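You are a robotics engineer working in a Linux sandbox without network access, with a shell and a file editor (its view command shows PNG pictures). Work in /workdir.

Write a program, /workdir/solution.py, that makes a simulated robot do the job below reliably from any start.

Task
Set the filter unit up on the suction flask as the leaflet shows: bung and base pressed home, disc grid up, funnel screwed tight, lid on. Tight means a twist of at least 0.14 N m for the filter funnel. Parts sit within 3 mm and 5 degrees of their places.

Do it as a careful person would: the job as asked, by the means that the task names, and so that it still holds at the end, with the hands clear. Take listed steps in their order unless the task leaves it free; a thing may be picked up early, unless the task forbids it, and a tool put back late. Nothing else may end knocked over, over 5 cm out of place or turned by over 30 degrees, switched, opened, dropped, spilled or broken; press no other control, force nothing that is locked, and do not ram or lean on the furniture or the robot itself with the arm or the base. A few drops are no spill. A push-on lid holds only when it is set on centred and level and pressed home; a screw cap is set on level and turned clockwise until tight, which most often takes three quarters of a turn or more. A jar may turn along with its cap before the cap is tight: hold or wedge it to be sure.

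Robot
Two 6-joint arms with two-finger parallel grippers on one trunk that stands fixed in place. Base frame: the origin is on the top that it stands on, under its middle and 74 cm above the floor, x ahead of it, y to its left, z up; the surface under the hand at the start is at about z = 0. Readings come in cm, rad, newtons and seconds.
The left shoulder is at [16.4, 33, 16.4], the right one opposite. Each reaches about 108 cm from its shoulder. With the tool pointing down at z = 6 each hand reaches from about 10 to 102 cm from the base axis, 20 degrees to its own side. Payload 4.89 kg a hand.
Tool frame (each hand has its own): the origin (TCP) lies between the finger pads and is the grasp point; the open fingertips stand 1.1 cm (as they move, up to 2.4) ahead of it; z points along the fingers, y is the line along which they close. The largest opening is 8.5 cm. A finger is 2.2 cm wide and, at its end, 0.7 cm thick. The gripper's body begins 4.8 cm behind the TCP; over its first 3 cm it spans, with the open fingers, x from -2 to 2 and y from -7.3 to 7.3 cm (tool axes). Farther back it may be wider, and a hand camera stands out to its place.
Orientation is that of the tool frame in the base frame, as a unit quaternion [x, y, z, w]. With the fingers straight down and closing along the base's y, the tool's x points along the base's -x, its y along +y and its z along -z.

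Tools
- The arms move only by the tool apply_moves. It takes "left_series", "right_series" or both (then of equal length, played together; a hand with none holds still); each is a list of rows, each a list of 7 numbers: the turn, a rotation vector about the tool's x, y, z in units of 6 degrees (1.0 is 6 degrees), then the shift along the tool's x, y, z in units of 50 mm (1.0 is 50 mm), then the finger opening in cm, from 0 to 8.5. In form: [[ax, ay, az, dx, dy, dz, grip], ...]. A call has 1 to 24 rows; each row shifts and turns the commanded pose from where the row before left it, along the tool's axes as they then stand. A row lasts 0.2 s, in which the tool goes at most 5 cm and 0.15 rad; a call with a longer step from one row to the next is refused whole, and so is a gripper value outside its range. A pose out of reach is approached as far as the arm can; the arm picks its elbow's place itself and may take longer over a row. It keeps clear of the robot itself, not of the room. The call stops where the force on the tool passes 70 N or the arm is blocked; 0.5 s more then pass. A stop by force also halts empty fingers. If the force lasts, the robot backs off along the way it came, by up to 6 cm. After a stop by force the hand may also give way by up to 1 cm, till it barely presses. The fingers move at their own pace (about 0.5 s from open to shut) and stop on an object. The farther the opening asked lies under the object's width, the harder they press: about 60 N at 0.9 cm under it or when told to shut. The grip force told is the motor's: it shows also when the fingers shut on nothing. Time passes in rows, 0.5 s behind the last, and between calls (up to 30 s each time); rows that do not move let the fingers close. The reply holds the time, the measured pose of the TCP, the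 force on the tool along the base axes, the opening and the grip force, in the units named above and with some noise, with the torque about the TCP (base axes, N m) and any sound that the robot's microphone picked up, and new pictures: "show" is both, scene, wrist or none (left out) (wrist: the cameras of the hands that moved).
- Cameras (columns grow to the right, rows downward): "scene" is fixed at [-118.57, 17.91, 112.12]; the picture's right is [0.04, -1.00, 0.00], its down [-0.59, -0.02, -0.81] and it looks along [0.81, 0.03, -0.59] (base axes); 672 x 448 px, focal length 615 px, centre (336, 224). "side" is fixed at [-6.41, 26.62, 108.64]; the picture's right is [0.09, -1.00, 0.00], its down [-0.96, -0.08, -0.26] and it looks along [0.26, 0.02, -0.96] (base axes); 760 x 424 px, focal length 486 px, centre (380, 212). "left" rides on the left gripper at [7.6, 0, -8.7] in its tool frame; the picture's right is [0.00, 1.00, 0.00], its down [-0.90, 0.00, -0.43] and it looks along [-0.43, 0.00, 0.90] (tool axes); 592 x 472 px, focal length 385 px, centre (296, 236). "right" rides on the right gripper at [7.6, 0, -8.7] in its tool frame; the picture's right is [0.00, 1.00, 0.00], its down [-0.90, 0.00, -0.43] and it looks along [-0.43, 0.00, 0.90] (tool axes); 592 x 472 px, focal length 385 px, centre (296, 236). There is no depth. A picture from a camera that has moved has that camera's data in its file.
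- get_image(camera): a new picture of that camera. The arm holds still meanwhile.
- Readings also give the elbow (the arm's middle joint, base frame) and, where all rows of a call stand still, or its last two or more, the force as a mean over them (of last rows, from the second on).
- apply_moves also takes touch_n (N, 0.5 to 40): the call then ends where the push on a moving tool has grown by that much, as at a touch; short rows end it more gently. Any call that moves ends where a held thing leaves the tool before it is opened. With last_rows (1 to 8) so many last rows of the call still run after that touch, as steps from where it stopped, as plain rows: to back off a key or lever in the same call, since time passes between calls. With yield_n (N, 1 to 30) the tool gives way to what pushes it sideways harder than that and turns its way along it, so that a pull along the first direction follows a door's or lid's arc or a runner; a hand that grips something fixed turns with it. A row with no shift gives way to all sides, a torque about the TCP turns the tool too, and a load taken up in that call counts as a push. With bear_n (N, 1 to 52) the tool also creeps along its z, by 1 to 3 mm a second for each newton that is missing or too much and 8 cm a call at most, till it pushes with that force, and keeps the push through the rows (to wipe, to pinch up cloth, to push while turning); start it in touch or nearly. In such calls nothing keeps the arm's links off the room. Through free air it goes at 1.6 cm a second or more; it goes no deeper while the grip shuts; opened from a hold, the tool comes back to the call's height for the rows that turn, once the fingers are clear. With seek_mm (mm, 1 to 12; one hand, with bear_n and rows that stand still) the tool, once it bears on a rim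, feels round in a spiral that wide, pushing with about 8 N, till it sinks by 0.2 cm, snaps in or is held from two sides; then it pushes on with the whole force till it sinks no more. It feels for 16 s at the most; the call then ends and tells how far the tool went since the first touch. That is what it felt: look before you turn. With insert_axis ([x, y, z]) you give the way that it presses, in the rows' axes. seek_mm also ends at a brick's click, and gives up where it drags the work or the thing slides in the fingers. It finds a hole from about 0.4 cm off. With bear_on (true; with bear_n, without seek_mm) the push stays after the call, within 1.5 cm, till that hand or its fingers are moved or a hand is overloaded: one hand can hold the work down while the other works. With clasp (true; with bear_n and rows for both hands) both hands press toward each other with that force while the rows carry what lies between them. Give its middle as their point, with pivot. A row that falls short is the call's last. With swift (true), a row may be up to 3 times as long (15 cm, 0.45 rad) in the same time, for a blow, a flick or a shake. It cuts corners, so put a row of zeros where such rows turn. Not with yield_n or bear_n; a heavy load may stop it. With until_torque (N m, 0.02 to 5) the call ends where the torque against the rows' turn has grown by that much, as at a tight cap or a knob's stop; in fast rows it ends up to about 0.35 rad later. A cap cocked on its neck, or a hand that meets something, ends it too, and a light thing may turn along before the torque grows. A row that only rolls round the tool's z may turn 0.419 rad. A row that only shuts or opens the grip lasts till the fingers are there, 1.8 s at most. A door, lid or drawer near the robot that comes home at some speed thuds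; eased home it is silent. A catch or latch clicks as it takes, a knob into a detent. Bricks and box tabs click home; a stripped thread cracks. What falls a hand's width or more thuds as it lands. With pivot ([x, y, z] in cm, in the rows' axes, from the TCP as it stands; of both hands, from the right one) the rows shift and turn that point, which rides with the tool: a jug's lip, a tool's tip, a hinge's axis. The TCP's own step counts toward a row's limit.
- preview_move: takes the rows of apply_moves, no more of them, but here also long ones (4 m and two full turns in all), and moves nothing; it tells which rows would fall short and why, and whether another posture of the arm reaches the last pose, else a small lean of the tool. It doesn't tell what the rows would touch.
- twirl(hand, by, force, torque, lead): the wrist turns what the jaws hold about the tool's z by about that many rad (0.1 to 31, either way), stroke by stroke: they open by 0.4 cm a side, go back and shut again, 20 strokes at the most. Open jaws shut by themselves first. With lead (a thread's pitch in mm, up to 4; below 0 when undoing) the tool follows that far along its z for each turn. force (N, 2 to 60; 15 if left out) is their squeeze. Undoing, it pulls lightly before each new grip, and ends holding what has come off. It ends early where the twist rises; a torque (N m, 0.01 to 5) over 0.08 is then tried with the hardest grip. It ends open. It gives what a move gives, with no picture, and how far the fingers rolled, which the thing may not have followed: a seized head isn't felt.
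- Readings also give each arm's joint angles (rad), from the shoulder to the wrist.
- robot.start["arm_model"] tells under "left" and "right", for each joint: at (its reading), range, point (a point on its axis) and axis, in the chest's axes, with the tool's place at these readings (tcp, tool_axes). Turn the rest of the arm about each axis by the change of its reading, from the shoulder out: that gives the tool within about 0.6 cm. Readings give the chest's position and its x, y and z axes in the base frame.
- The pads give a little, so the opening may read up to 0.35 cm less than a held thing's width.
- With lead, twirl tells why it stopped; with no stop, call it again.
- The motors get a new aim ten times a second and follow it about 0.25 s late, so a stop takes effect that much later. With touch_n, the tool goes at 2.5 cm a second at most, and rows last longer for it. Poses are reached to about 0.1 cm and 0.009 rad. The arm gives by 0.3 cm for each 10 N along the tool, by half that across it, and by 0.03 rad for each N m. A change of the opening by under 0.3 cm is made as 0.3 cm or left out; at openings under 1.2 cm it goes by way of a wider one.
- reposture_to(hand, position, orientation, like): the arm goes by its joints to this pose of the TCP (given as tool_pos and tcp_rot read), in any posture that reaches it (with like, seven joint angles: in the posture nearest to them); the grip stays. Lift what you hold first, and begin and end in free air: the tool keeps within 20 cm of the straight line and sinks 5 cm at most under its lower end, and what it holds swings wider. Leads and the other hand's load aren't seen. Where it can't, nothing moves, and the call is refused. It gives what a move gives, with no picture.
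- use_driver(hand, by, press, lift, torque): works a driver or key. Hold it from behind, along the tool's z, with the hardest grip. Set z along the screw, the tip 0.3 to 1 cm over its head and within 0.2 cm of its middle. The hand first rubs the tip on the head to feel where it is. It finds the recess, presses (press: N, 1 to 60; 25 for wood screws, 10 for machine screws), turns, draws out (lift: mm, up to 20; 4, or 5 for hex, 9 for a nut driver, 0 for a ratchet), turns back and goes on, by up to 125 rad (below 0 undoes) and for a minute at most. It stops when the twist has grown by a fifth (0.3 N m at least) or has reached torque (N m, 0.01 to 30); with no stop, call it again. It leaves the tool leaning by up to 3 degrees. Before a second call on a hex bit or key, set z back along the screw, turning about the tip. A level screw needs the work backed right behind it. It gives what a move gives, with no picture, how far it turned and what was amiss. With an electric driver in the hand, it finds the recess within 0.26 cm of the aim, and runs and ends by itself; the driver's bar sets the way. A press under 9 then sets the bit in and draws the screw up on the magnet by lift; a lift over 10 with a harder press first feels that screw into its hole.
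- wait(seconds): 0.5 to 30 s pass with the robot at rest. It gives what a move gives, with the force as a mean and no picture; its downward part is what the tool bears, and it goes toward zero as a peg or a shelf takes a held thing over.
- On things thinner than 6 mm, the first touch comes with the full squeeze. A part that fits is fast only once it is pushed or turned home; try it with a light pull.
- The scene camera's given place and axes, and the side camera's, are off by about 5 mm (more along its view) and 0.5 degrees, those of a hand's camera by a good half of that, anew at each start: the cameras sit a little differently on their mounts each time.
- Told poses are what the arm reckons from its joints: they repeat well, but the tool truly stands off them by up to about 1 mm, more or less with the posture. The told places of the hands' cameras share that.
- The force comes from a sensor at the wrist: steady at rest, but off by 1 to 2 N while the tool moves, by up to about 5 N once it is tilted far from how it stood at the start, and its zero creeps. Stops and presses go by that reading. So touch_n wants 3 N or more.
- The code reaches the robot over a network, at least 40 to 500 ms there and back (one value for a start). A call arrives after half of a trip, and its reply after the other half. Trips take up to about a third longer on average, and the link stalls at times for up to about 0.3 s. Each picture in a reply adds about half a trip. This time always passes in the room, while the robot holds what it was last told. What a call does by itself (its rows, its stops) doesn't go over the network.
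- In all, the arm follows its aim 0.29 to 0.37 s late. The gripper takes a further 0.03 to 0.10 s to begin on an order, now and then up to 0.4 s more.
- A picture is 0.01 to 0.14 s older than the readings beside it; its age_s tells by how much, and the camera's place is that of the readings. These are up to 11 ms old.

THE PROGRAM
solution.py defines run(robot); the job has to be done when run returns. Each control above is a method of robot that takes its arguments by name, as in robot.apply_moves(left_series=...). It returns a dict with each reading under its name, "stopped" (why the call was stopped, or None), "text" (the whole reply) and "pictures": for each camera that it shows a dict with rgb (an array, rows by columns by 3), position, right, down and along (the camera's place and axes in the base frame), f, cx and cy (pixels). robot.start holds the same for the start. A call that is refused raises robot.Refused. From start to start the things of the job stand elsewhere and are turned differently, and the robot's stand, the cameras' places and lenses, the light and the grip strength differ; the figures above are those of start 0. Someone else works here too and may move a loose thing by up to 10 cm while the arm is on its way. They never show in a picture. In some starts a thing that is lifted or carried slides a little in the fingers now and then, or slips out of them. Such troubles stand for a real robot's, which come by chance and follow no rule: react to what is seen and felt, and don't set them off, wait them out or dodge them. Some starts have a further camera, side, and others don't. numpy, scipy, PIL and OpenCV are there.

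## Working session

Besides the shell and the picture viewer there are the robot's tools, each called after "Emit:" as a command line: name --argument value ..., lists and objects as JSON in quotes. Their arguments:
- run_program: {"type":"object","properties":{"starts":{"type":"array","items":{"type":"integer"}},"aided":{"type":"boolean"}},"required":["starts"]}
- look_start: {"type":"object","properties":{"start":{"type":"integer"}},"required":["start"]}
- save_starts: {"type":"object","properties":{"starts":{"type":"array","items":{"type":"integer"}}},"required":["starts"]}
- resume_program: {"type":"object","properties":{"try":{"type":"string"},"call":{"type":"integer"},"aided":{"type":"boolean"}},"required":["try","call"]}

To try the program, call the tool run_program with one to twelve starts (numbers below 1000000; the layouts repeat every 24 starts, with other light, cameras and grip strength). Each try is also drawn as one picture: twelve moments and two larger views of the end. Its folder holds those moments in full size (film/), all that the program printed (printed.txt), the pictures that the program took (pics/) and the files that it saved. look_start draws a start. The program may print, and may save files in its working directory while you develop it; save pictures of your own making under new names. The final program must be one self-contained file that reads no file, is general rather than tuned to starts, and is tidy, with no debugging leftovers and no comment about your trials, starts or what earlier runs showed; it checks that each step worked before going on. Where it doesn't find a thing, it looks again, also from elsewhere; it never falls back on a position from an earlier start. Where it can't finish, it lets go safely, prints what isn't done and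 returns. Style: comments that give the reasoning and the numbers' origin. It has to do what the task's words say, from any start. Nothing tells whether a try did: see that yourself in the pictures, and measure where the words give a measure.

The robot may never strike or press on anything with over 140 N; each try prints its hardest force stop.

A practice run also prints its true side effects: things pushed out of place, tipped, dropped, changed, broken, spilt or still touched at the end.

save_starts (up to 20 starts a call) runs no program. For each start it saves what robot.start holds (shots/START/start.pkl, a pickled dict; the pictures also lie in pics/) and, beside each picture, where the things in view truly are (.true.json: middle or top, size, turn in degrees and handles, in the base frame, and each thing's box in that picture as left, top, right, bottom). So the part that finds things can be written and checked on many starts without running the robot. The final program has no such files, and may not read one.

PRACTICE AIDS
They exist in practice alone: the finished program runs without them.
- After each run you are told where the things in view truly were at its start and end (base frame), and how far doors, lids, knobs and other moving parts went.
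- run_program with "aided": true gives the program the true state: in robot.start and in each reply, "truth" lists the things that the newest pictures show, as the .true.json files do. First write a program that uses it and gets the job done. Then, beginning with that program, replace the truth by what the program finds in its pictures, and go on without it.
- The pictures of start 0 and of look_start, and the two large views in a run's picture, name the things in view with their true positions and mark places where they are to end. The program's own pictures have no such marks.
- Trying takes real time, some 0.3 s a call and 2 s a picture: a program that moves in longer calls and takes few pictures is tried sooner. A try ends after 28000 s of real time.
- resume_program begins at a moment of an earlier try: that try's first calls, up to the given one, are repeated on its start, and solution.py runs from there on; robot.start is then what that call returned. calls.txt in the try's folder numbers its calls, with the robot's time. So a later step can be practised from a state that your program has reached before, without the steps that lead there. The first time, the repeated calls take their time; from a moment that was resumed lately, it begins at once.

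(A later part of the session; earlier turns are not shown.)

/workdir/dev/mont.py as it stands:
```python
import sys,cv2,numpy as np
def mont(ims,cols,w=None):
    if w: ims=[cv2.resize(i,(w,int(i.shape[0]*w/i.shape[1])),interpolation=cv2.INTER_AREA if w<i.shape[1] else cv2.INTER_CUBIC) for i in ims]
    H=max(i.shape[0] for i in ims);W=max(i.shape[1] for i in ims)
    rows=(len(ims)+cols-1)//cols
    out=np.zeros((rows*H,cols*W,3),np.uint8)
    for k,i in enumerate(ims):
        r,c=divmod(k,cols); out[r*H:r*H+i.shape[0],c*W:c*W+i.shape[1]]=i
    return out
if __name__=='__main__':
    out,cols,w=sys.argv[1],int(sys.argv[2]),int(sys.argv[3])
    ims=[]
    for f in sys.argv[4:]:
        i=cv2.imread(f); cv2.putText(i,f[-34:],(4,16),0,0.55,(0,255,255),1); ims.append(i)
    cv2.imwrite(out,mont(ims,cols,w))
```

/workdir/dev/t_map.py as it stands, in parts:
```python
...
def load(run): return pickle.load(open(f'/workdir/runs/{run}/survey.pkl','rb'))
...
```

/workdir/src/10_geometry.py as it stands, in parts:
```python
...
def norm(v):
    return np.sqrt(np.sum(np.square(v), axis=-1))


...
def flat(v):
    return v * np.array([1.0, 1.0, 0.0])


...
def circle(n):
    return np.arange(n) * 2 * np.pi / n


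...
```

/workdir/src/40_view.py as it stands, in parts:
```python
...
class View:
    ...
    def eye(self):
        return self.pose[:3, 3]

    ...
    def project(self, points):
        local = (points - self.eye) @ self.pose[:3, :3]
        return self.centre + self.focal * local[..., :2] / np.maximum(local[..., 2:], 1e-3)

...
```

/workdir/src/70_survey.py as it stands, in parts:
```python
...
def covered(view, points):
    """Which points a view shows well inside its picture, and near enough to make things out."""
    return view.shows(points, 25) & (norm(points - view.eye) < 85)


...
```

View /workdir/v/discs.png

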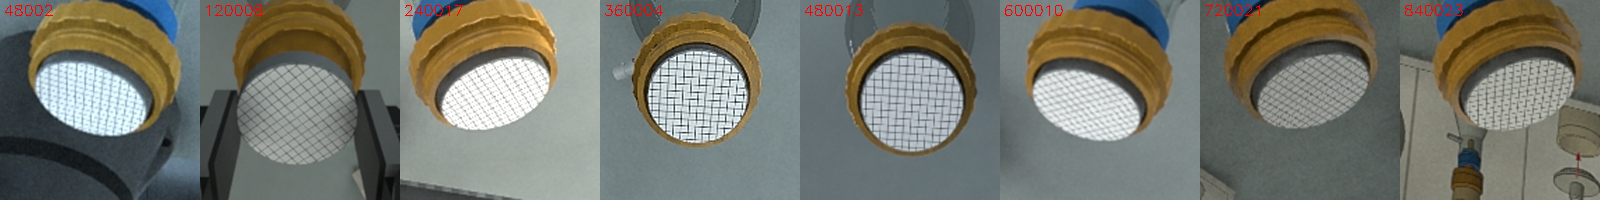

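View /workdir/runs/078_start600010/film.png

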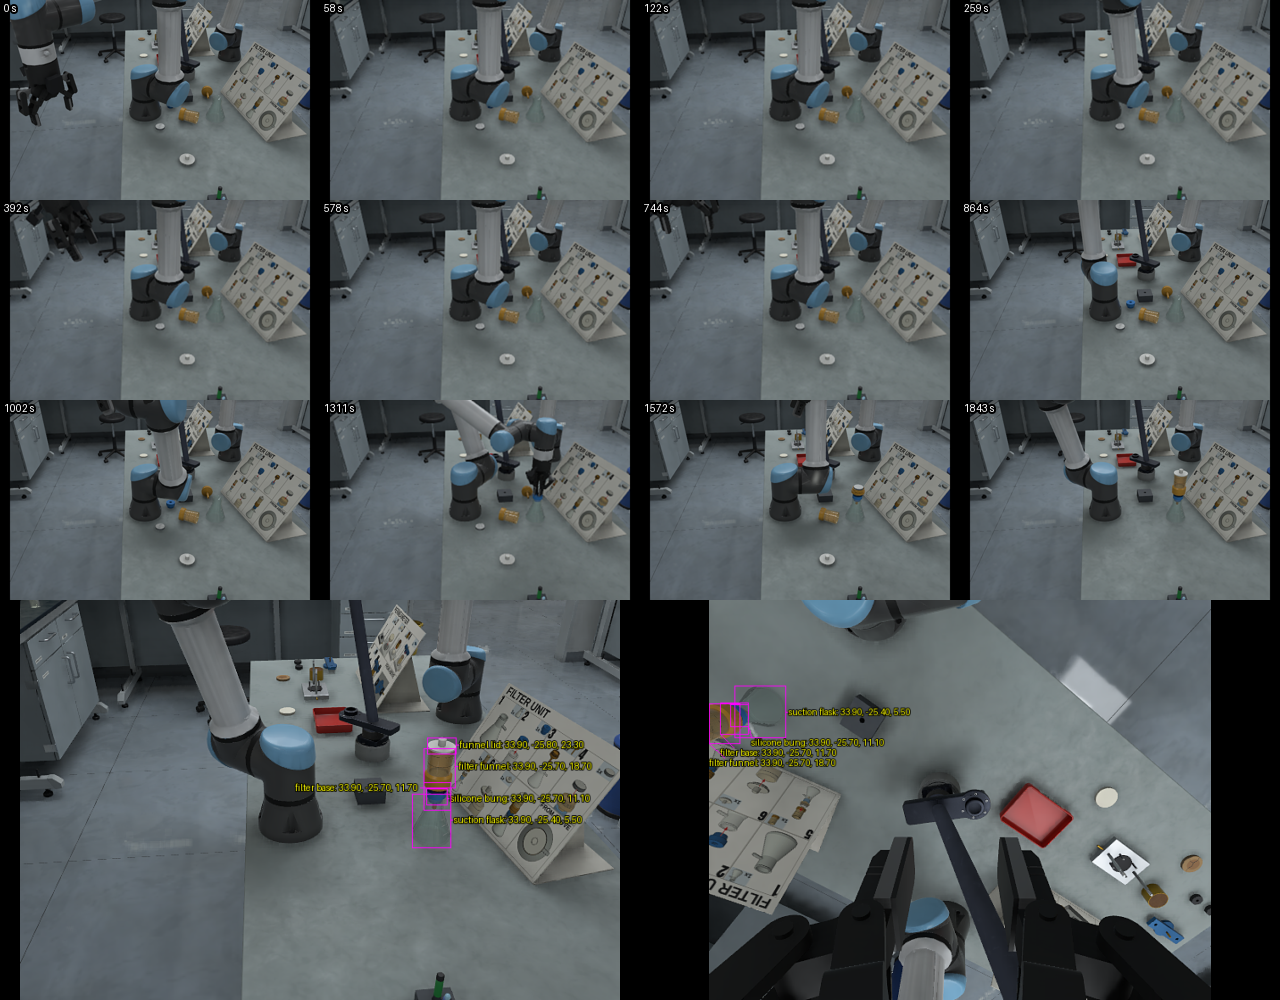

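```bash
cd /workdir && wc -l src/*.py && grep -n "^class Workplace" src/*.py && cat src/$(grep -l "^class Workplace" src/*.py | xargs basename)
```

```text
    10 src/00_head.py
   125 src/10_geometry.py
   190 src/20_arm.py
   222 src/30_plan.py
   253 src/40_view.py
   209 src/50_fit.py
    67 src/52_parts.py
   197 src/54_find.py
    87 src/56_holds.py
   145 src/60_rig.py
   132 src/70_survey.py
   326 src/80_place.py
   217 src/84_grasp.py
   519 src/90_job.py
  2699 total
src/80_place.py:9:class Workplace:
# ---------------------------------------------------------------------------
# What is known of the workplace, and getting about in it.
# ---------------------------------------------------------------------------

# The merit from which a fit counts as the part. Glass and amber plastic show few of their edges.
CONVINCING = {FLASK: 0.2, BUNG: 0.45, BASE: 0.42, DISC: 0.6, FUNNEL: 0.33, LID: 0.55}


class Workplace:
    def __init__(self, robot):
        self.rig = Rig(robot)
        self.bench = BenchMap()
        self.poses = {}         # of the parts that rest somewhere, as far as they are known
        self.last_seen = {}     # for each part, a point near which to look for it
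        self.mapped_without = {}    # for a part that was taken up, how far the map had got by then
        self.handled = set()    # the parts that have been taken up
        self.stack = [FLASK]    # what has been put together
        self.load = {}          # for a hand that holds something: the part and the hold
        self.top = None         # the cells where there surely is bench
        # Those where other things stood at first, and those that were seen to be without any.
        self.cluttered = self.bare = np.zeros(GRID_SIZE[:2], bool)
        self.berth = 2.5        # the room that a travelling arm leaves, where it can
        self.dead_ends = {hand: [] for hand in HANDS}       # postures to which no way was found
        self.bench.clear(self.rig.balls(ARM_BALLS))
        self.bench.update()

    # Moving about

    def shape(self, part):
        """The cylinders of a part where it rests. The flask may turn, so its barb may point any way."""
        barb = apply(self.poses[part], BARB_HEIGHT * Z)
        return (part.cylinders(self.poses[part])
                + [cylinder(barb - 0.5 * Z, barb + 0.5 * Z, BARB_REACH)] * (part is FLASK))

    def obstacles(self, without=None):
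        # Fingers that take the flask by its neck also lie against the bung, but keep off the barb.
        found = [c for part in self.poses for c in self.shape(part)
                 if part is not without and (part, without) != (BUNG, FLASK)]
        if without is FLASK:
            found.append(self.shape(FLASK)[-1])
        if FLASK not in self.poses and self.bench.flask_found:
            # It is gone from its place, by 10 cm at most.
            middle = flat(self.last_seen[FLASK])
            top = home_height(self.stack[-1]) + self.stack[-1].height
            found.append(cylinder(middle - 50 * Z, middle + top * Z, 10 + FLASK.radius))
        return found

    def space(self, hand):
        load = ()
        if hand in self.load:
            part, hold = self.load[hand]
            load = balls_along(part.cylinders(inv(hold.tool)))
        return Space(hand, self.rig.joints(OTHER[hand]), self.obstacles(), self.bench.field,
                     self.rig.bumps[hand], self.rig.opening(hand), load)

    def swing(self, hand):
        """How far the first joint can turn either way. Its housing is low, and has no way round anything."""
        now, space, ends = self.rig.joints(hand), self.space(hand), []
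        for way in (-0.05, 0.05):
            postures = now + np.outer(np.arange(100), [way, 0, 0, 0, 0, 0])
            room = space.gaps(postures)[1][:, HOUSING]
            ends.append(postures[np.minimum.accumulate(room) > min(0.0, room[0]) - 0.2][-1, 0])
        return ends

    def reach(self, hand, goal):
        """Goes to a posture, if there is a way."""
        corners = find_route(self.space(hand), self.rig.joints(hand), goal, self.berth)
        for corner in corners[1:]:      # it comes to rest at each, so that none is cut
            self.rig.go(hand, corner)
        return bool(corners)

    def travel(self, hand, goals):
        """Goes to the first of a few postures to which there is a way, and tells which."""
        for k, goal in enumerate(itertools.islice(goals, 4)):
            if self.reach(hand, goal):
                return k
            self.dead_ends[hand].append(goal)
        raise Setback(f"the {hand} arm has no free way")

    def remoteness(self, hand, joints, near):
        """How far a posture is from another, in cm; much more where a way to one like it was sought in vain."""
        return norm((joints - near) * LEVER) + 300 * sum(norm((joints - goal) * LEVER) < 50
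                                                         for goal in self.dead_ends[hand])

    def parking(self, hand, points):
        """A posture that takes up little room, as far from some points as the upper arm is free to go."""
        now = self.rig.joints(hand)
        space = Space(hand, lookout(-1.0, 0.0), self.obstacles(), self.bench.field, self.rig.bumps[hand], WIDE_OPEN)
        above = np.vstack([flat(point) + np.outer([5, 20, 40, 60], Z) for point in points])

        def worth(joints):
            distances = distance_to_cylinders(above, arm_cylinders(hand, joints))
            return np.minimum(distances, 30).mean() - 2 * abs(joints[0] - now[0]) - 2 * abs(joints[1])

        return max(leeway(space, now, 1.0), key=worth, default=now)

    def park(self, hand, points):
        """Takes an arm out of the way as far as it can. The other one may have to make way for that."""
        if not self.retreat(hand, points) and self.retreat(OTHER[hand], [shoulder_of(hand)]):
            self.retreat(hand, points)

    def retreat(self, hand, points):
        goal = self.parking(hand, points)
        return norm(goal - self.rig.joints(hand)) < 0.05 or self.reach(hand, goal)

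    # Looking

    def look(self, hand):
        view = self.rig.look(hand)
        view.held = self.carried(hand, view.tool)
        return view

    def carried(self, hand, tool):
        return [(part.bulk, tool @ inv(hold.tool)) for holder, (part, hold) in self.load.items()
                if holder == hand]

    def in_sight(self, view, point, share=1.0):
        """Whether a view shows a part at that point, with nothing before that share of its outline."""
        around = point + ring(2.8, 0, 8)
        before = view.held + [(part.bulk, pose) for part, pose in self.poses.items()
                              if norm(flat(part.middle(pose) - point)) > 4]
        return view.shows(around).all() and share <= np.mean(
            ~view.hidden(around, before) & ~screened(around, view.eye, self.bench.heights))

    def viewpoints(self, hand, point, distance, near, earlier):
        """Postures that show a point, unlike the earlier views; those closest to near first."""
        attitudes = [frame(point, np.sin(lean) * heading(bearing) - np.cos(lean) * Z, heading(bearing + roll))
                     for bearing in circle(12) for lean in (0.2, 0.55, 0.9) for roll in circle(4)]
        attitudes.append(tool_poses(hand, near)[0] @ CAMERA)
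        attitudes[-1][:3, 3] = point
        # The point is to lie above the picture's middle, away from the fingers, or else beside a load.
        sights = [[0, 0.15, -1]] + ([[0.45, 0.2, -1], [-0.45, 0.2, -1]] if hand in self.load else [])
        cameras = np.array([attitude @ shift(distance * unit(np.array(sight)))
                            for attitude in attitudes for sight in sights])
        joints, room = self.space(hand).rate((cameras @ inv(CAMERA))[:, None], self.swing(hand))
        trial = copy.copy(self.rig.latest[hand])
        left = sorted(np.flatnonzero(room > 0.2), key=lambda k: self.remoteness(hand, joints[k, 0], near))
        for share in (1.0, 0.75, 0.5):      # what lies against something else shows whole from nowhere
            for k in list(left):
                trial.pose, trial.balls = cameras[k], self.rig.balls(**{hand: joints[k, 0]})
                trial.held = self.carried(hand, cameras[k] @ inv(CAMERA))
                if self.in_sight(trial, point, share):
                    left.remove(k)
                    if all(angle(view.eye - point, trial.eye - point) > 0.7 for view in earlier):
                        yield joints[k, 0]

    def look_at(self, hand, point, distance, near=None, earlier=()):
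        near = self.rig.joints(hand) if near is None else near
        self.travel(hand, self.viewpoints(hand, point, distance, near, earlier))
        return self.look(hand)

    def look_closely(self, point, distance):
        """Two views of a point from different sides, or one where there is no more room."""
        for hand in sorted(HANDS, key=lambda hand: norm(self.rig.pose(hand)[:3, 3] - point)):
            views = []
            with contextlib.suppress(Setback):
                for _ in range(2):
                    views.append(self.look_at(hand, point, distance, earlier=views))
            if views:
                return views
        raise Setback("no camera gets a close look")

    def neighbours(self, part):
        """The other parts that are near enough to hide some of it. Glass hides nothing."""
        return [(other.solid, pose) for other, pose in self.poses.items() if other not in (part, FLASK)
                and norm(flat(other.middle(pose) - part.middle(self.poses[part]))) < 12]

    def note(self, part, pose):
        """Records a part's pose. What has been put together moves as one."""
        self.poses[part], self.last_seen[part] = pose, part.middle(pose)
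        for other in self.stack if part in self.stack else ():
            self.poses[other] = shift(flat(part.middle(pose)) + home_height(other) * Z)
            self.last_seen[other] = other.middle(self.poses[other])

    def supposing(self, spot, stack):
        """The workplace as it would be with that stack at that spot."""
        trial = copy.copy(self)
        trial.poses, trial.last_seen, trial.stack = dict(self.poses), dict(self.last_seen), stack
        trial.note(FLASK, shift(spot))
        return trial

    def lose(self, part):
        for lost in self.stack if part in self.stack else [part]:
            self.poses.pop(lost, None)

    def ground(self, point, radius):
        """The cells near a point on which a part could lie within reach: not those under a leaflet."""
        reach = np.any([within(100, shoulder_of(hand)) for hand in HANDS], 0)
        return reach & within(radius, point) & (ndimage.grey_erosion(self.bench.measured(), 3) < 13)

    def newcomers(self, views, region, centre):
        """Where something unknown lies on bench that was bare at first; the nearest few."""
        free = distance_to_cylinders(PLACES + Z, self.obstacles() + FIXTURES) > 2
        spots = patches(region & free & self.bare & (roughness(views) > ROUGH))
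        return sorted(spots, key=lambda spot: norm(spot - centre))[:4]

    def credit(self, part, point):
        """Other kits have things that look much like a dropped part, but those were there all along."""
        cell = cells(point[:2])
        return 1.0 + (part in self.handled) * (0.3 * self.bare[cell] - 0.3 * self.cluttered[cell])

    def candidates(self, part, views, centre, radius):
        """What looks at least a little like the part in the views, round a point; the likeliest first."""
        standing = home_height(part) if part in self.stack else None
        region = self.ground(centre, radius)
        hints = self.newcomers(views, region, centre) if standing is None else []
        taken = [other.middle(pose) for other, pose in self.poses.items()
                 if other is not part and other not in self.stack]
        fits = []
        for fit in sightings(part, views, region, self.bench.measured(), standing, hints):
            middle = part.middle(fit.pose)
            fit.merit *= self.credit(part, middle)
            if fit.merit > 0.55 * CONVINCING[part] and all(norm(middle - other) > 3 for other in taken):
                fits.append(fit)
        return sorted(fits, key=lambda fit: (fit.merit < CONVINCING[part],
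                                             0.003 * norm(part.middle(fit.pose) - centre) - fit.merit))

    def accept(self, part, fits):
        """Takes the first of some fits for the part, if it is convincing. Tells whether it is."""
        found = bool(fits) and fits[0].merit >= CONVINCING[part]
        if found:
            self.note(part, fits[0].pose)
            self.bench.flask_found |= part is FLASK
        if FLASK in self.poses:
            for known in self.poses:
                self.bench.forget(self.shape(known), self.mapped_without.get(known, 0))
            self.bench.update()
        return found

    def spot(self, part, views, centre, radius):
        """Looks for a part in the views, round a point. Tells whether it shows."""
        return self.accept(part, self.candidates(part, views, centre, radius))

    def rise(self, hand):
        """Before anything has been seen, the one way that is sure to be free is up."""
        pan, lift, elbow, _, wrist, roll = self.rig.joints(hand)
        if UPPER_ARM * np.sin(lift) + FOREARM * np.sin(lift + elbow) + WRIST_LINK < 0 or wrist < 0:
            # Plans know no arm that reaches back over its shoulder, or that has its wrist flipped.
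            self.rig.reposture(hand, lookout(pan, max(lift, -0.3), roll, LOOKOUT + 10))
        now = self.rig.joints(hand)
        for joints in np.linspace(now, lookout(*now[[0, 1, 5]]), 3)[1:]:
            self.rig.go(hand, joints)
            self.bench.look_through(self.rig.look(hand))

    def look_round(self):
        """Maps the bench and finds the parts."""
        rig = self.rig
        for hand in HANDS:
            self.rise(hand)
        for camera in rig.fixed_cameras:
            self.bench.look_through(rig.look(camera))
        self.bench.update()
        scene = rig.latest["scene"]
        focus = scene.at_height(scene.centre, 8.0)      # this camera is aimed at the job
        self.last_seen = dict.fromkeys(PARTS, focus)
        wanted = 1.0 * within(40, focus) + within(60, focus)
        survey = Survey(rig, self.bench, self.space)
        # Once the flask is found, the arms may move more freely and see the rest.
        for stops in (6, 8):
            survey.cover(wanted, stops, focus)
            self.spot(FLASK, survey.views, focus, 75)
        survey.cover(0 * wanted, 8, focus)      # what is left in doubt round the shoulders
        for part in SEATS:
            self.spot(part, survey.views, focus, 75)
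        self.top = self.between_things(focus)
        rough = roughness(survey.views)
        things = (rough > ROUGH) | (self.bench.measured() > 2)
        things &= distance_to_cylinders(PLACES + Z, self.obstacles() + FIXTURES) > 3
        self.cluttered = ndimage.grey_closing(things, 7)
        self.bare = (rough > 0) & ~self.cluttered

    def between_things(self, focus):
        """The bench is convex, so it lies under the hull of all that stands on it."""
        standing = (self.bench.measured() > 2) & within(60, focus)
        for point in [np.zeros(3), *map(shoulder_of, HANDS), *self.last_seen.values()]:
            standing |= within(5, point)
        hull = cv2.convexHull(cv2.findNonZero(standing.astype(np.uint8)))
        return cv2.fillConvexPoly(np.zeros(GRID_SIZE[:2], np.uint8), hull, 1)

    def search(self, part):
        """Looks for a part from new places, farther and farther round where it was last seen."""
        centre = self.last_seen[part]
        survey, tried = Survey(self.rig, self.bench, self.space), []
        for hand in HANDS:
            self.park(hand, [centre])
            if hand not in self.load:
                self.rig.set_grip(hand, WIDE_OPEN)      # takes the fingers out of the picture's middle
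        for radius, times, stops in ((22, 2, 3), (45, 3, 7), (100, 3, 14)):
            survey.cover(times * 1.0 * within(radius, centre), stops, centre)
            # Any one of the parts that have been put together tells where they all are.
            for sought in self.stack if part in self.stack else [part]:
                for fit in self.candidates(sought, survey.views, centre, radius + 5)[:3]:
                    if all(norm(fit.pose[:3, 3] - other) > 3 for other in tried):
                        tried.append(fit.pose[:3, 3])
                        if self.follow_up(sought, fit):
                            return
        raise Missing(f"the {part.name} is nowhere to be seen")

    def follow_up(self, part, fit):
        """Takes a close look at what seemed like the part from afar. Tells whether it is there."""
        if part in self.stack and self.accept(part, [fit]):
            return True     # nothing else looks like that, and it stands in one way only
        point = part.middle(fit.pose)
        try:
            views = self.look_closely(point, 30.0)
        except (Blocked, Slipped):
            raise
        except Setback:
            return self.accept(part, [fit])
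        return self.spot(part, views, point, 8)

    def confirm(self, part, views, off=0.4):
        """Refines the pose of a resting part. Tells whether it still is about where it was."""
        fit = fit_on_bench(part, self.poses[part], views, off, 0.15 * off, self.neighbours(part))
        if fit.count < 30 and any(view.held for view in views):
            return True     # it is hidden by what the hand carries, so the last sight of it stands
        # In the stack, the other parts cover much of its colour.
        if (fit.support > 0.3 if part in self.stack
                else fit.merit * self.credit(part, fit.pose[:3, 3]) > 0.8 * CONVINCING[part]):
            self.note(part, fit.pose)
            return True
        return False


def home_height(part):
    return SEATS[part].home if part in SEATS else 0.0
```

```bash
cd /workdir && cat src/70_survey.py src/54_find.py; grep -n "flask_found" src/*.py; grep -n "FIXTURES\|^MAST" src/*.py; cat dev/ck.py
```

```text
# ---------------------------------------------------------------------------
# Looking the bench over.
# ---------------------------------------------------------------------------

LOOKOUT = 72.0      # height of the wrist while surveying: the fingers stay 20 cm above a leaflet
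NOD = 0.13          # the upper arm moves the hand by 6 cm with this turn


def covered(view, points):
    """Which points a view shows well inside its picture, and near enough to make things out."""
    return view.shows(points, 25) & (norm(points - view.eye) < 85)


def pan_toward(hand, point):
    """About the first joint's angle that brings the hand over a point."""
    offset = point * MIRROR[hand][:3] - SHOULDER
    return np.arctan2(offset[1], offset[0]) - 0.3


def lookout(pan, lift, roll=0.0, height=LOOKOUT):
    """The posture with the upper arm as given, the wrist raised, and the hand hanging down."""
    pitch = np.arccos(min((height - SHOULDER[2] - UPPER_ARM * np.cos(lift)) / FOREARM, 0.9))
    pitch = max(pitch, np.arcsin(np.clip((2 - UPPER_ARM * np.sin(lift)) / FOREARM, 0, 1)))
    elbow = max(pitch - lift, 0.5)
    return np.array([pan, lift, elbow, lift + elbow, np.pi / 2, roll])


def leeway(space, now, room):
    """Postures with the hand high up, all over the range in which the upper arm is free to move."""
    pans = now[0] + 0.1 * np.arange(min(int((-2.5 - now[0]) / 0.1), 0), max((2.5 - now[0]) / 0.1, 1))
    lifts = now[1] + NOD * np.arange(min(int((-0.8 - now[1]) / NOD), 0), max((0.6 - now[1]) / NOD, 1))
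    postures = np.array([[lookout(pan, lift, now[5], LOOKOUT + 17) for lift in lifts] for pan in pans])
    free = space.no_tighter(postures, now, room)
    regions = ndimage.label(free[:, :, :FIRST_OF_FOREARM].all(2))[0]
    return postures[(regions == regions[pans == now[0], lifts == now[1]]) & free.all(2)]


def stations(space, now, toward):
    """Triples of tool poses, 6 cm apart, that need no turn of the first joint between."""
    hand, facing = space.hand, pan_toward(space.hand, toward)
    options = np.vstack([now[:2], leeway(space, now, 0.0)[:, :2]])
    options = options[np.abs(options[:, 0] - facing) <= max(1.0, abs(now[0] - facing))]
    up, out = np.array([[0, 0, -0.17, 0, 0, 0], [0, NOD, -NOD, 0, 0, 0]])
    arms, apart = [], np.full(len(options), 9.0)
    # Each is the one that is farthest from those before, so that the range's very corners are used.
    while len(arms) < 28 and apart.max() > 0:
        upper = options[np.argmax(apart)]
        apart = np.minimum(apart, norm(options - upper))
        # As long as there is doubt all round the upper arm, the elbow has to do it alone.
        step = next((step for step in (out, -out) if norm(options - upper - step[:2]).min() < 0.01), -up)
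        arms += [lookout(*upper, height=LOOKOUT + more) + [0 * up, step, up] for more in (0, 14)]
    attitudes = [frame(np.zeros(3), np.sin(lean) * heading(bearing) - np.cos(lean) * Z,
                       heading(bearing + np.pi / 2)) @ inv(CAMERA)
                 for bearing in circle(8) for lean in (0.05, 0.45, 0.8)]
    triples = []
    for arm in arms:
        vectors = links(hand, arm)
        knees = np.array(on_links(WRIST_SIDE, UPPER_ARM, fore=FOREARM)) @ vectors
        for attitude in attitudes:
            z, poses = attitude[:3, 2], np.tile(attitude, (3, 1, 1))
            poses[:, :3, 3] = knees + WRIST_LINK * MIRROR[hand][1] * unit(np.cross(z, vectors[0, 1])) + TOOL_LINK * z
            triples.append(poses)
    return np.array(triples)


class Survey:
    """Takes the hand cameras to wherever they show the most of what is still to be seen."""

    def __init__(self, rig, bench, space_of):
        self.rig, self.bench, self.space_of = rig, bench, space_of
        self.views, self.times_seen = [], np.zeros(GRID_SIZE[:2])

    def needs(self, wanted):
        """Sample points on ground not seen as often as wanted, and in doubtful space; and weights."""
        ground = np.clip(wanted - self.times_seen, 0, 2)[::4, ::4] * 16
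        # A small patch of doubt beside a shoulder keeps the whole arm from turning.
        matters = wanted ** 2 + 20 * BY_A_SHOULDER
        air = self.bench.suspect(self.bench.measured(), 5) * 0.7 ** self.bench.tries
        air = (air * matters[..., None])[::2, ::2, ::4] * [2, 1, 0.5]
        return (np.vstack([PLACES[::4, ::4][ground > 0], VOXELS[::2, ::2, ::4][air > 0.6]]),
                np.r_[ground[ground > 0], air[air > 0.6]])

    def in_the_picture(self, space, joints):
        """The balls of the robot and of its load, with one arm in that posture."""
        load = apply(tool_poses(space.hand, joints)[0], space.load[:, :3])
        return np.vstack([self.rig.balls(**{space.hand: joints}), np.c_[load, space.load[:, 3] + 0.5]])

    def offers(self, space, points, weights, toward):
        """The stations that would show enough, each with its worth."""
        hand, now = space.hand, self.rig.joints(space.hand)
        triples = stations(space, now, toward)
        joints, room = space.rate(triples)
        fit = room > min(0.0, space.clearance(now) - 0.05)
        trial = copy.copy(self.rig.latest[hand])
        for poses, q in zip(triples[fit], joints[fit]):
            trial.pose, trial.balls = poses[0] @ CAMERA, self.in_the_picture(space, q[0])
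            gain = weights @ covered(trial, points)
            if gain > 150 and not any(norm(view.eye - trial.eye) < 10 and angle(
                    view.pose[:3, 2], trial.pose[:3, 2]) < 0.3 for view in self.views):
                yield gain / (1 + norm((q[0] - now) * LEVER) / 600), space, q

    def visit_best(self, wanted, toward):
        """One more station; False if none helps."""
        rig, needs = self.rig, self.needs(wanted)
        offers = [offer for hand in HANDS for offer in self.offers(self.space_of(hand), *needs, toward)]
        for _, space, triple in sorted(offers, key=lambda offer: -offer[0]):
            route = Route(space, rig.joints(space.hand), triple[0], 2.5)
            if space.no_tighter(triple, route.start, 0.0).all() and route.free(route.start, route.goal):
                views = []
                for joints in triple:
                    rig.go(space.hand, joints)
                    views.append(rig.look(space.hand))
                    views[-1].balls = self.in_the_picture(space, rig.joints(space.hand))
                self.bench.add(views)
                self.bench.update()
                self.views.append(views[0])
                self.times_seen += covered(views[0], PLACES)
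                return True
        return False

    def cover(self, wanted, most, toward):
        """Visits stations until each cell was seen as often as wanted says."""
        for _ in range(most):
            if not self.visit_best(wanted, toward):
                break
        for camera in self.rig.fixed_cameras:
            self.bench.look_through(self.rig.look(camera))
        self.bench.update()
        for hand in HANDS:
            self.rig.calibrate(hand)
        for view in self.views:
            view.pose = view.told @ self.rig.mount[view.name]
# ---------------------------------------------------------------------------
# Finding a part on the bench.
# ---------------------------------------------------------------------------

IN_HOLDER = 0.6     # how high the base's foot is when its stem stands in the holder
ROUGH = 8.0         # in units of the grain: bare bench shows about half this much detail, things several times it


def colour_masks(view):
    """Where the picture is blue, orange or white; the grey bench gives the camera's cast."""
    logs = np.log(view.edges.smooth + 8)
    red, green, blue = np.moveaxis(logs - np.median(logs - logs[..., 1:2], axis=(0, 1)), 2, 0)
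    # White is what is lighter than the bench round about, the dark robot left out.
    bench = (~view.robot_mask() & (np.abs(red - blue) < 0.15)).astype(np.float32)
    around = cv2.blur(green * bench, (181, 181)) / (cv2.blur(bench, (181, 181)) + 1e-6)
    masks = {"blue": blue - red > 0.45,
             "orange": (red - blue > 0.28) & (red - green < 0.55) & (red > green),
             "white": (green > around + 0.15) & (np.abs(red - blue) < 0.2)}
    return {name: mask.astype(np.float32) for name, mask in masks.items()}


def ring(radius, height, count):
    return np.array([radius * heading(a) + height * Z for a in circle(count)])


def outline_votes(view, places, solid):
    """How well an upright solid's outline lies on edges, at nine spots within each cell."""
    nudges = np.array([[x, y, 0] for x in (-1, 0, 1) for y in (-1, 0, 1)], np.float32) / 3
    votes, offsets = np.zeros((len(places), len(nudges))), flat(view.eye - places)
    # The outline changes only slowly with the distance, and merely turns with the bearing.
    bands = np.rint(norm(offsets) / 6)
    for band in np.unique(bands):
        points, tangents = solid.outline(np.array([6 * band, 0, view.eye[2] - places[0, 2]]))
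        some, toward = slice(None, None, len(points) // 45 + 1), unit(offsets[bands == band])
        axes = np.stack([toward, np.cross(Z, toward), Z + 0 * toward], 1)
        points = places[bands == band][:, None] + points[some] @ axes
        along = unit(view.project(points + 0.05 * tangents[some] @ axes) - view.project(points))
        for k, nudge in enumerate(nudges):
            votes[bands == band, k] = view.edges.agreement(
                view.project(points + nudge), along[..., ::-1] * [1, -1]).mean(1)
    return votes


def colour_votes(view, places, colour):
    """How much more of a colour there is at each place than round about it."""
    inner, outer = (sample(view.colours[colour], view.project(places[:, None] + ring(radius, 0, 12)))
                    for radius in (1.3, 6.0))
    return (inner.mean(1) - outer.mean(1))[:, None]


def likely_spots(views, region, votes, sought, height, least):
    """The peaks of the votes for something at a height, averaged over the views that show it."""
    total, count = np.zeros((*GRID_SIZE[:2], 9)), np.full(GRID_SIZE[:2], 0.5)
    for view in views:
        shown = region.copy()
        shown[region] = covered(view, PLACES[region] + height * Z)
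        if shown.any():
            total[shown] += votes(view, PLACES[shown] + height * Z, sought)
            count[shown] += 1
    score = total.max(2) / count
    spots = []
    while score.max() > least and len(spots) < 5:
        around = within(5, PLACES.reshape(-1, 3)[np.argmax(score)])
        spots.append(PLACES[around & (score > 0.8 * score.max())].mean(0))
        score[around] = 0
    return spots


def roughness(views):
    """The least detail that any view shows at each cell, in units of its grain; nan where none shows it."""
    least = np.full(GRID_SIZE[:2], np.nan)
    for view in views:
        _, energy, grain = detail(view)
        shown = sample(ndimage.grey_dilation(energy, 7), view.project(PLACES + Z)) / grain
        least = np.where(covered(view, PLACES + Z), np.fmin(least, shown), least)
    return least


def patches(region):
    """The middles of those pieces of a region that are about as large as a part."""
    pieces, count = ndimage.label(ndimage.binary_opening(region, np.ones((2, 2))))
    return [PLACES[pieces == k].mean(0) for k in range(1, count + 1) if 6 < np.sum(pieces == k) < 150]


def barb_showing(pose, views):
    """How plainly the flask's hose barb, a light bar, stands out from its neck in some direction."""
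    out = np.array([heading(a) for a in circle(60)])[:, None]
    points = pose[:3, 3] + BARB_HEIGHT * Z + out * np.linspace(2.7, BARB_REACH - 0.4, 5)[:, None]
    total, count = 0, 1
    for view in views:
        aside = 0.9 * unit(np.cross(out, view.eye - points))
        middle, left, right = (np.log(sample(view.edges.smooth, view.project(points + k * aside)).mean(2) + 8)
                               for k in (0, -1, 1))
        shown = view.shows(points)
        total += np.sum(shown * np.clip((middle - np.maximum(left, right)) / 0.12, 0, 1), 1)
        count += shown.sum(1)
    return np.max(total / count)


def painted(part, pose, views):
    """The share of the part's body that shows its colour."""
    if part is FLASK:
        return barb_showing(pose, views)
    if part is DISC:
        # Only its grid face is white, and on edge it may be in the shade; it is laid flat before it is set in.
        points = apply(pose, ring(1.3, part.height, 12))
        facing = [view for view in views if angle(view.eye - pose[:3, 3], pose[:3, 2]) < 1.35]
        plain = 1 - max(painted_at(points, colour, views) for colour in ("blue", "orange"))
        if facing:
            return max(painted_at(points, "white", facing), 0.75 * plain * lies(pose))
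        return min(plain, 1 - painted_at(points, "white", views))
    points = np.vstack([ring(0.35 * (r0 + r1), (z0 + z1) / 2, 8) for (r0, z0), (r1, z1) in part.walls])
    return painted_at(apply(pose, points), part.colour, views)


def painted_at(points, colour, views):
    values = np.concatenate([sample(view.colours[colour], view.project(points)[None])[0][view.shows(points)]
                             for view in views])
    return values.sum() / max(len(values), 1)


def merit(part, fit):
    """How well a fit suits the part in outline and in colour, from 0 to 1."""
    return fit.support * min(1.0, 1.25 * painted(part, fit.pose, fit.views))


def lies(pose):
    return abs(pose[2, 2]) < 0.95


def fit_on_bench(part, guess, views, off, turned, others=(), samples=1500, polish=True):
    """Refines a resting pose that may be off by so many cm and turned by so many rad."""
    about = frame(part.middle(guess), Z, pose_heading(guess))
    spread = [off, off, 0.06, 0, 0.015 * lies(guess), turned * lies(guess)]
    fit = Fit(part.solid, guess, about, spread, views, others, samples, polish)
    fit.merit = merit(part, fit)
    return fit


def fit_any_rest(part, spot, views):
    """The best fit near a spot, however the part may lie."""
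    groups = [[part.resting(spot, tilt * DEG, yaw) for yaw in circle(12 if tilt % 180 else 1)]
              for tilt in part.rests]
    if part is BASE:
        groups.append([shift(flat(spot) + IN_HOLDER * Z)])
    # Colour centres on the base's head and toward the funnel's collar, not on their middles.
    aheads = {BASE: [2.0], FUNNEL: [-1.2, 0.6]}.get(part, [0.0])
    fits = []
    for guesses in groups:
        rough = [fit_on_bench(part, shift(-ahead * flat(guess[:3, 2])) @ guess, views[:3], 0.7, 0.15,
                              samples=500, polish=False) for guess in guesses for ahead in aheads]
        fits += [fit_on_bench(part, fit.pose, views, 0.25, 0.06, samples=300)
                 for fit in sorted(rough, key=lambda fit: -fit.merit)[:3] if fit.merit > 0.1 or not fits]
    return max(fits, key=lambda fit: fit.merit)


def pose_heading(pose):
    return unit(flat(pose[:3, 2])) if lies(pose) else X


def best_views(views, point, heights, most):
    """The few views that show the surroundings of a point nearest and most completely."""
    around = point + ring(3.5, 2, 8)
    worth = [np.mean(covered(view, around) & ~screened(around, view.eye, heights)) ** 2
             / norm(view.eye - point) for view in views]
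    return [views[k] for k in np.argsort(worth)[::-1][:most] if worth[k] > 0.004]


def screened(points, eye, heights):
    """Which of these points have something tall between them and the eye."""
    slope = (eye - points) / (eye[2] - points[..., 2:])
    return np.any([(heights[cells((points + slope * (z - points[..., 2:]))[..., :2])] > z)
                   & (points[..., 2] < z) & (z < eye[2]) for z in range(12, 26, 2)], 0)


def sightings(part, views, region, heights, standing=None, hints=()):
    """The poses in a region that the part may have, as fits.

    standing is the height of its foot, where it is known to stand upright.
    hints are spots that are tried whatever they look like.
    """
    spots = []
    # Glass and the disc's grey back have no colour to go by, and much else is white.
    if standing is not None or part.colour in (None, "white"):
        spots += likely_spots(views, region, outline_votes, part.solid, standing or 0.0, 0.08)
    if standing is None and part.colour:
        spots += likely_spots(views, region, colour_votes, part.colour, min(part.height, 3.5), 0.2)
    if standing is None and part is BASE:
        spots += likely_spots(views, region, colour_votes, part.colour, IN_HOLDER + 7.5, 0.6)
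    spots += hints
    found = []
    for k, spot in enumerate(spots):
        near = best_views(views, spot + (standing or 0.0) * Z, heights, 4)
        if near and all(norm(spot - earlier) > 1.5 for earlier in spots[:k]):
            found.append(fit_any_rest(part, spot, near) if standing is None
                         else fit_on_bench(part, shift(spot + standing * Z), near, 0.5, 0))
    return found
src/40_view.py:173:        self.flask_found = False
src/40_view.py:236:        if self.flask_found:
src/80_place.py:41:        if FLASK not in self.poses and self.bench.flask_found:
src/80_place.py:223:            self.bench.flask_found |= part is FLASK
src/20_arm.py:23:MAST = [cylinder([0, 0, 0], [0, 0, 9], 5.8),
src/20_arm.py:33:FIXTURES = MAST + COLUMN["left"] + COLUMN["right"]
src/60_rig.py:10:FIXED_BALLS = balls_along(FIXTURES)
src/80_place.py:193:        free = distance_to_cylinders(PLACES + Z, self.obstacles() + FIXTURES) > 2
src/80_place.py:268:        things &= distance_to_cylinders(PLACES + Z, self.obstacles() + FIXTURES) > 3
src/84_grasp.py:166:                              distance_to_cylinders(track, place.obstacles(part) + FIXTURES))
src/84_grasp.py:191:    others = FIXTURES + [c for part, pose in place.poses.items() if norm(flat(pose[:3, 3]) - here) > 1
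from t_find import *
import harness
def ck(r,n):
    job=pickle.load(open(f'/workdir/runs/{r}/ck_{n}.pkl','rb')); harness.relink(job); return job
def mapimg(pl,marks=(),scale=5):
    H=pl.bench.heights; im=cv2.applyColorMap(np.uint8(np.clip(H*9,0,255)),cv2.COLORMAP_JET); im[H==0]=90; im[(H>pl.bench.measured())]//=2
    im=cv2.resize(im,None,fx=scale,fy=scale,interpolation=0)
    px=lambda p:(int((p[1]-GRID_LOW[1]+.5)*scale),int((p[0]-GRID_LOW[0]+.5)*scale))
    for p,P in pl.poses.items(): cv2.circle(im,px(p.middle(P)),int(p.radius*scale),(255,255,255),1); cv2.putText(im,p.name[:2],px(p.middle(P)),0,.4,(255,255,255))
    for b in pl.rig.balls():
        if b[2]<20: cv2.circle(im,px(b),int(b[3]*scale),(0,0,0),1)
    for m in marks: cv2.circle(im,px(m),3,(255,0,255),-1)
    return im[20*scale:150*scale,35*scale:215*scale]
def lean(hold): return round(np.arctan2(-hold.tool[0,2],-hold.tool[2,2])/DEG)
def why(P,pose,holds,hands=HANDS):
  for h in hands:
    for hold in holds:
        tools=pose@np.array([turn(s*Z) for s in circle(24)])@hold.tool
        tools=tools[(tools[:,2,2]<.05)&(abs(tools[:,2,1])<.6)]
        if not len(tools): continue
        runs=np.stack([tools@shift(-6*Z),tools@shift(-3*Z),tools,shift(1.5*Z)@tools,shift(3*Z)@tools],1)
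        sp=P.space(h,hold.width,pose,3); J,l=sp.rate(runs,P.swing[h]); k=np.argmax(l)
        if l[k]>-9:
            c,g=sp.gaps(J[k]); i,b=np.unravel_index(np.argmin(g),g.shape); print(h,hold.width,lean(hold),l[k].round(2),'step',i,'ball',b,c[i,b],J[k,2])
def pics(run,rig,near=None,within_=40):
    import glob,json; V=[]
    for f in sorted(glob.glob(f'/workdir/runs/{run}/pics/*.json')):
        if 'true' in f: continue
        c=json.load(open(f)); name=f.split('_')[-1][:-5]
        if name not in HANDS or near is not None and norm(np.array(c['position'])-near)>within_: continue
        v=View(name,cv2.imread(f[:-4]+'png')[...,::-1].copy(),frame(c['position'],c['along'],c['right']),float(c['f']),np.array([c['cx'],c['cy']])-.5,FIXED_BALLS); v.pose=v.told@rig.mount[name]; v.file=f.split('/')[-1]; V.append(v)
    return V
```

```bash
cd /workdir && sed -n 160,253p src/40_view.py; sed -n 20,34p src/20_arm.py; ls runs/076_start1018 | grep -E "ck_|sv_"; cd dev; cat > t_l10.py <<'E'
from ck import *
from mont import mont
V,F,T=pickle.load(open('/workdir/runs/076_start1018/sv_149.pkl','rb'))
p=np.array([33.8,-25.5,5.5]); ims=[]
for v in V:
    print(v.name,v.eye.round(0),round(norm(v.eye-p)),covered(v,np.array([p,flat(p)])), v.project(p).round(0))
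    im=v.rgb[...,::-1].copy(); cv2.circle(im,tuple(np.int32(np.clip(v.project(p),-999,999))),40,(0,0,255),2); ims.append(cv2.resize(im,(296,236)))
cv2.imwrite('/workdir/v/l10.png',mont(ims,6))
E
python3 t_l10.py
```

```text
    """What stands on the bench, as heights.

    Stereo alone misses too much. So the space that the arms sweep counts as
    occupied until a picture has looked through it, onto something plain or
    onto something that is measured to lie farther on.
    """

    def __init__(self):
        self.points, self.rays, self.origins = np.zeros((0, 3)), np.zeros((0, 3)), np.zeros(0)
        self.stations = 0       # how many have been added; origins tells from which each point is
        self.doubt = np.ones(VOXELS.shape[:3], bool)
        self.void = np.zeros(GRID_SIZE, bool)
        self.tries = np.zeros(VOXELS.shape[:3], int)
        self.flask_found = False
        self.heights = self.field = None

    def clear(self, balls):
        """Nothing else is where the robot starts. The rim is what plans keep between it and the map."""
        for ball in balls[balls[:, 2] - balls[:, 3] < LEVELS[-1] + 2]:
            near = within(ball[3] + 1.9, ball)
            half = np.sqrt((ball[3] + 1.9) ** 2 - norm(PLACES[near] - flat(ball[:3])) ** 2)[:, None]
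            self.doubt[near] &= (LEVELS > ball[2] + half) | (LEVELS < ball[2] - half) & (ball[2] > 20)
            self.void[near] |= np.abs(STOREYS - ball[2]) < half

    def look_through(self, view, ceiling=99.0):
        _, energy, grain = detail(view)
        robot = view.robot_mask()[::2, ::2]
        ceiling = np.where((energy[::2, ::2] > 6 * grain) & ~robot, ceiling, 0.0)
        ceiling = ndimage.grey_dilation(ceiling, 5)     # allows for the error in the camera's pose
        pixels = view.project(VOXELS[self.doubt])
        inside = view.inside(pixels, 6)
        columns, rows = (pixels[inside] / 2).astype(int).T
        where = tuple(np.argwhere(self.doubt)[inside].T)
        self.tries[where] += ~robot[rows, columns] & (view.name in HANDS)
        self.doubt[where] = robot[rows, columns] | (LEVELS[where[2]] < ceiling[rows, columns])

    def add(self, views):
        points, ceiling = stereo(views)
        self.points = np.vstack([self.points, points])
        self.rays = np.vstack([self.rays, unit(points - views[0].eye)])
        self.origins = np.r_[self.origins, np.full(len(points), self.stations)]
        self.stations += 1
        self.look_through(views[0], ceiling)
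        for view in views[1:]:
            self.look_through(view)

    def forget(self, cylinders, since):
        """Takes out a thing that is kept track of by itself, and has been there since some station."""
        # Stereo fattens an edge by up to 2 cm, and errs by more along the line of sight.
        kept = np.all([distance_to_cylinders(self.points + along * self.rays, cylinders) > 2.2
                       for along in (-2, 0, 2, 4)], 0) | (self.origins < since)
        self.points, self.rays, self.origins = self.points[kept], self.rays[kept], self.origins[kept]
        self.doubt[self.doubt] = distance_to_cylinders(VOXELS[self.doubt], cylinders) > 4

    def trim(self):
        """Takes the fringe off what is in doubt: look_through leaves about 2 cm round everything."""
        self.doubt = ndimage.binary_erosion(self.doubt, np.ones((5, 5, 1)), border_value=1)
        self.update()

    def measured(self):
        count = np.zeros(GRID_SIZE, np.float32)
        np.add.at(count, cells(self.points), 1)
        # A real edge gives a run of points; a mismatch stands alone.
        solid = (count > 0) & (27 * ndimage.uniform_filter(count, 3) > 7.5)
        heights = np.max(solid * STOREYS, 2).astype(float)
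        # Nor is anything both tall and a mere speck: that is a mismatch at the robot's own outline.
        islands = ndimage.label(ndimage.grey_dilation(heights, 5))[0]
        heights[(heights > 15) & (np.bincount(islands.ravel(), (heights > 0).ravel())[islands] < 6)] = 0
        return ndimage.grey_closing(heights, 5)     # blank faces between their edges

    def suspect(self, measured, beyond=1):
        """The doubtful voxels that could rest on others: nothing floats, and little overhangs.

        beyond is by how many cm a thing may go on past what was measured of it.
        """
        suspect = self.doubt.copy()
        if self.flask_found:
            # Apart from the flask, what is tall and has nothing measured at its foot is as wide as a leaflet.
            feet = ndimage.grey_opening(suspect[..., 0], 3) | (measured >= LEVELS[0])
            islands = ndimage.label(ndimage.grey_dilation(feet, 3))[0]
            spans = [0] + [max(islands[box].shape) for box in ndimage.find_objects(islands)]
            suspect[..., 0] &= np.array(spans)[islands] > 31
        for k in range(1, len(LEVELS)):
            suspect[..., k] &= ndimage.binary_dilation(suspect[..., k - 1], iterations=2)
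        # Some things bear thin rods of about the flask's height. Beside an arm, which hides much, stereo misses them.
        rods = self.doubt[..., :2].all(2) & (ndimage.grey_dilation(measured, 2 * beyond + 1) > 0) & BY_A_SHOULDER
        rods &= 9 * ndimage.uniform_filter(1.0 * rods, 3) > 2.5
        suspect[rods, :2] = True
        return suspect & (LEVELS > measured[..., None])

    def update(self):
        measured = self.measured()
        self.heights = np.maximum(measured, np.max(self.suspect(measured) * LEVELS, 2))
        self.field = distance_field(under(measured) | under(self.heights) & ~self.void)

# The robot's fixed members, as its cameras show them: the mast's foot, plate
# and leaning pole, and each arm's foot and column.
MAST = [cylinder([0, 0, 0], [0, 0, 9], 5.8),
        cylinder([4, 0, 8], [4, 0, 11], 4.5),
        cylinder([-3, 0, 8], [-3, 0, 11], 4.2),
        cylinder([-8, 0, 8], [-8, 0, 12], 4.4),
        cylinder([0, 0, 10], [-30, 0, 130], 3.4)]
HEAD_ROOM = [cylinder([-12, 0, 58], [-30, 0, 130], 11.5)]    # what preview_move keeps free round the pole's top
COLUMN = {hand: [cylinder([6, y, 0], [6, y, 4], 7.6),
                 cylinder([6, y, 4], [6, y, 8], 7.0),
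                 cylinder([6, y, 8], [6, y, 23.3], 6.1)]
          for hand, y in (("left", 42), ("right", -42))}
FIXTURES = MAST + COLUMN["left"] + COLUMN["right"]

ck_0.pkl
ck_318.pkl
ck_360.pkl
ck_433.pkl
ck_525.pkl
sv_101.pkl
sv_149.pkl
sv_174.pkl
sv_201.pkl
sv_241.pkl
sv_287.pkl
sv_450.pkl
sv_49.pkl
left [64. 29. 53.] 78 [ True  True] [387. 278.]
left [54. 27. 66.] 83 [False False] [1056. -636.]
right [ 20. -68.  71.] 79 [False False] [380. -38.]
left [40. 28. 71.] 85 [False False] [-23. 179.]
right [ 22. -91.  53.] 81 [False False] [-57. 185.]
left [55. 30. 66.] 85 [ True False] [409. 208.]
left [59. 34. 70.] 92 [False False] [404. 353.]
right [ 22. -82.  67.] 84 [False False] [  5. 103.]
left [59. 24. 71.] 85 [False False] [689. -92.]
left [64. 27. 52.] 77 [False False] [1347. -579.]
right [ 30. -71.  72.] 81 [False False] [123.   6.]
left [54. 21. 71.] 82 [False False] [ 494. -468.]
left [53. 41. 75.] 98 [False False] [193. 575.]
left [62. 30. 55.] 80 [ True  True] [148. 252.]
right [ 15. -87.  71.] 92 [False False] [431. 339.]
right [  8. -81.  75.] 93 [False False] [594. 359.]
right [ 28. -81.  71.] 86 [False False] [-78.   6.]
right [ 26. -86.  71.] 90 [False False] [ 47. 259.]
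left [68. 24. 56.] 79 [False False] [846. -63.]
right [ 26. -95.  57.] 87 [False False] [-25. 335.]
left [53. 30. 69.] 87 [False False] [207. 206.]
```

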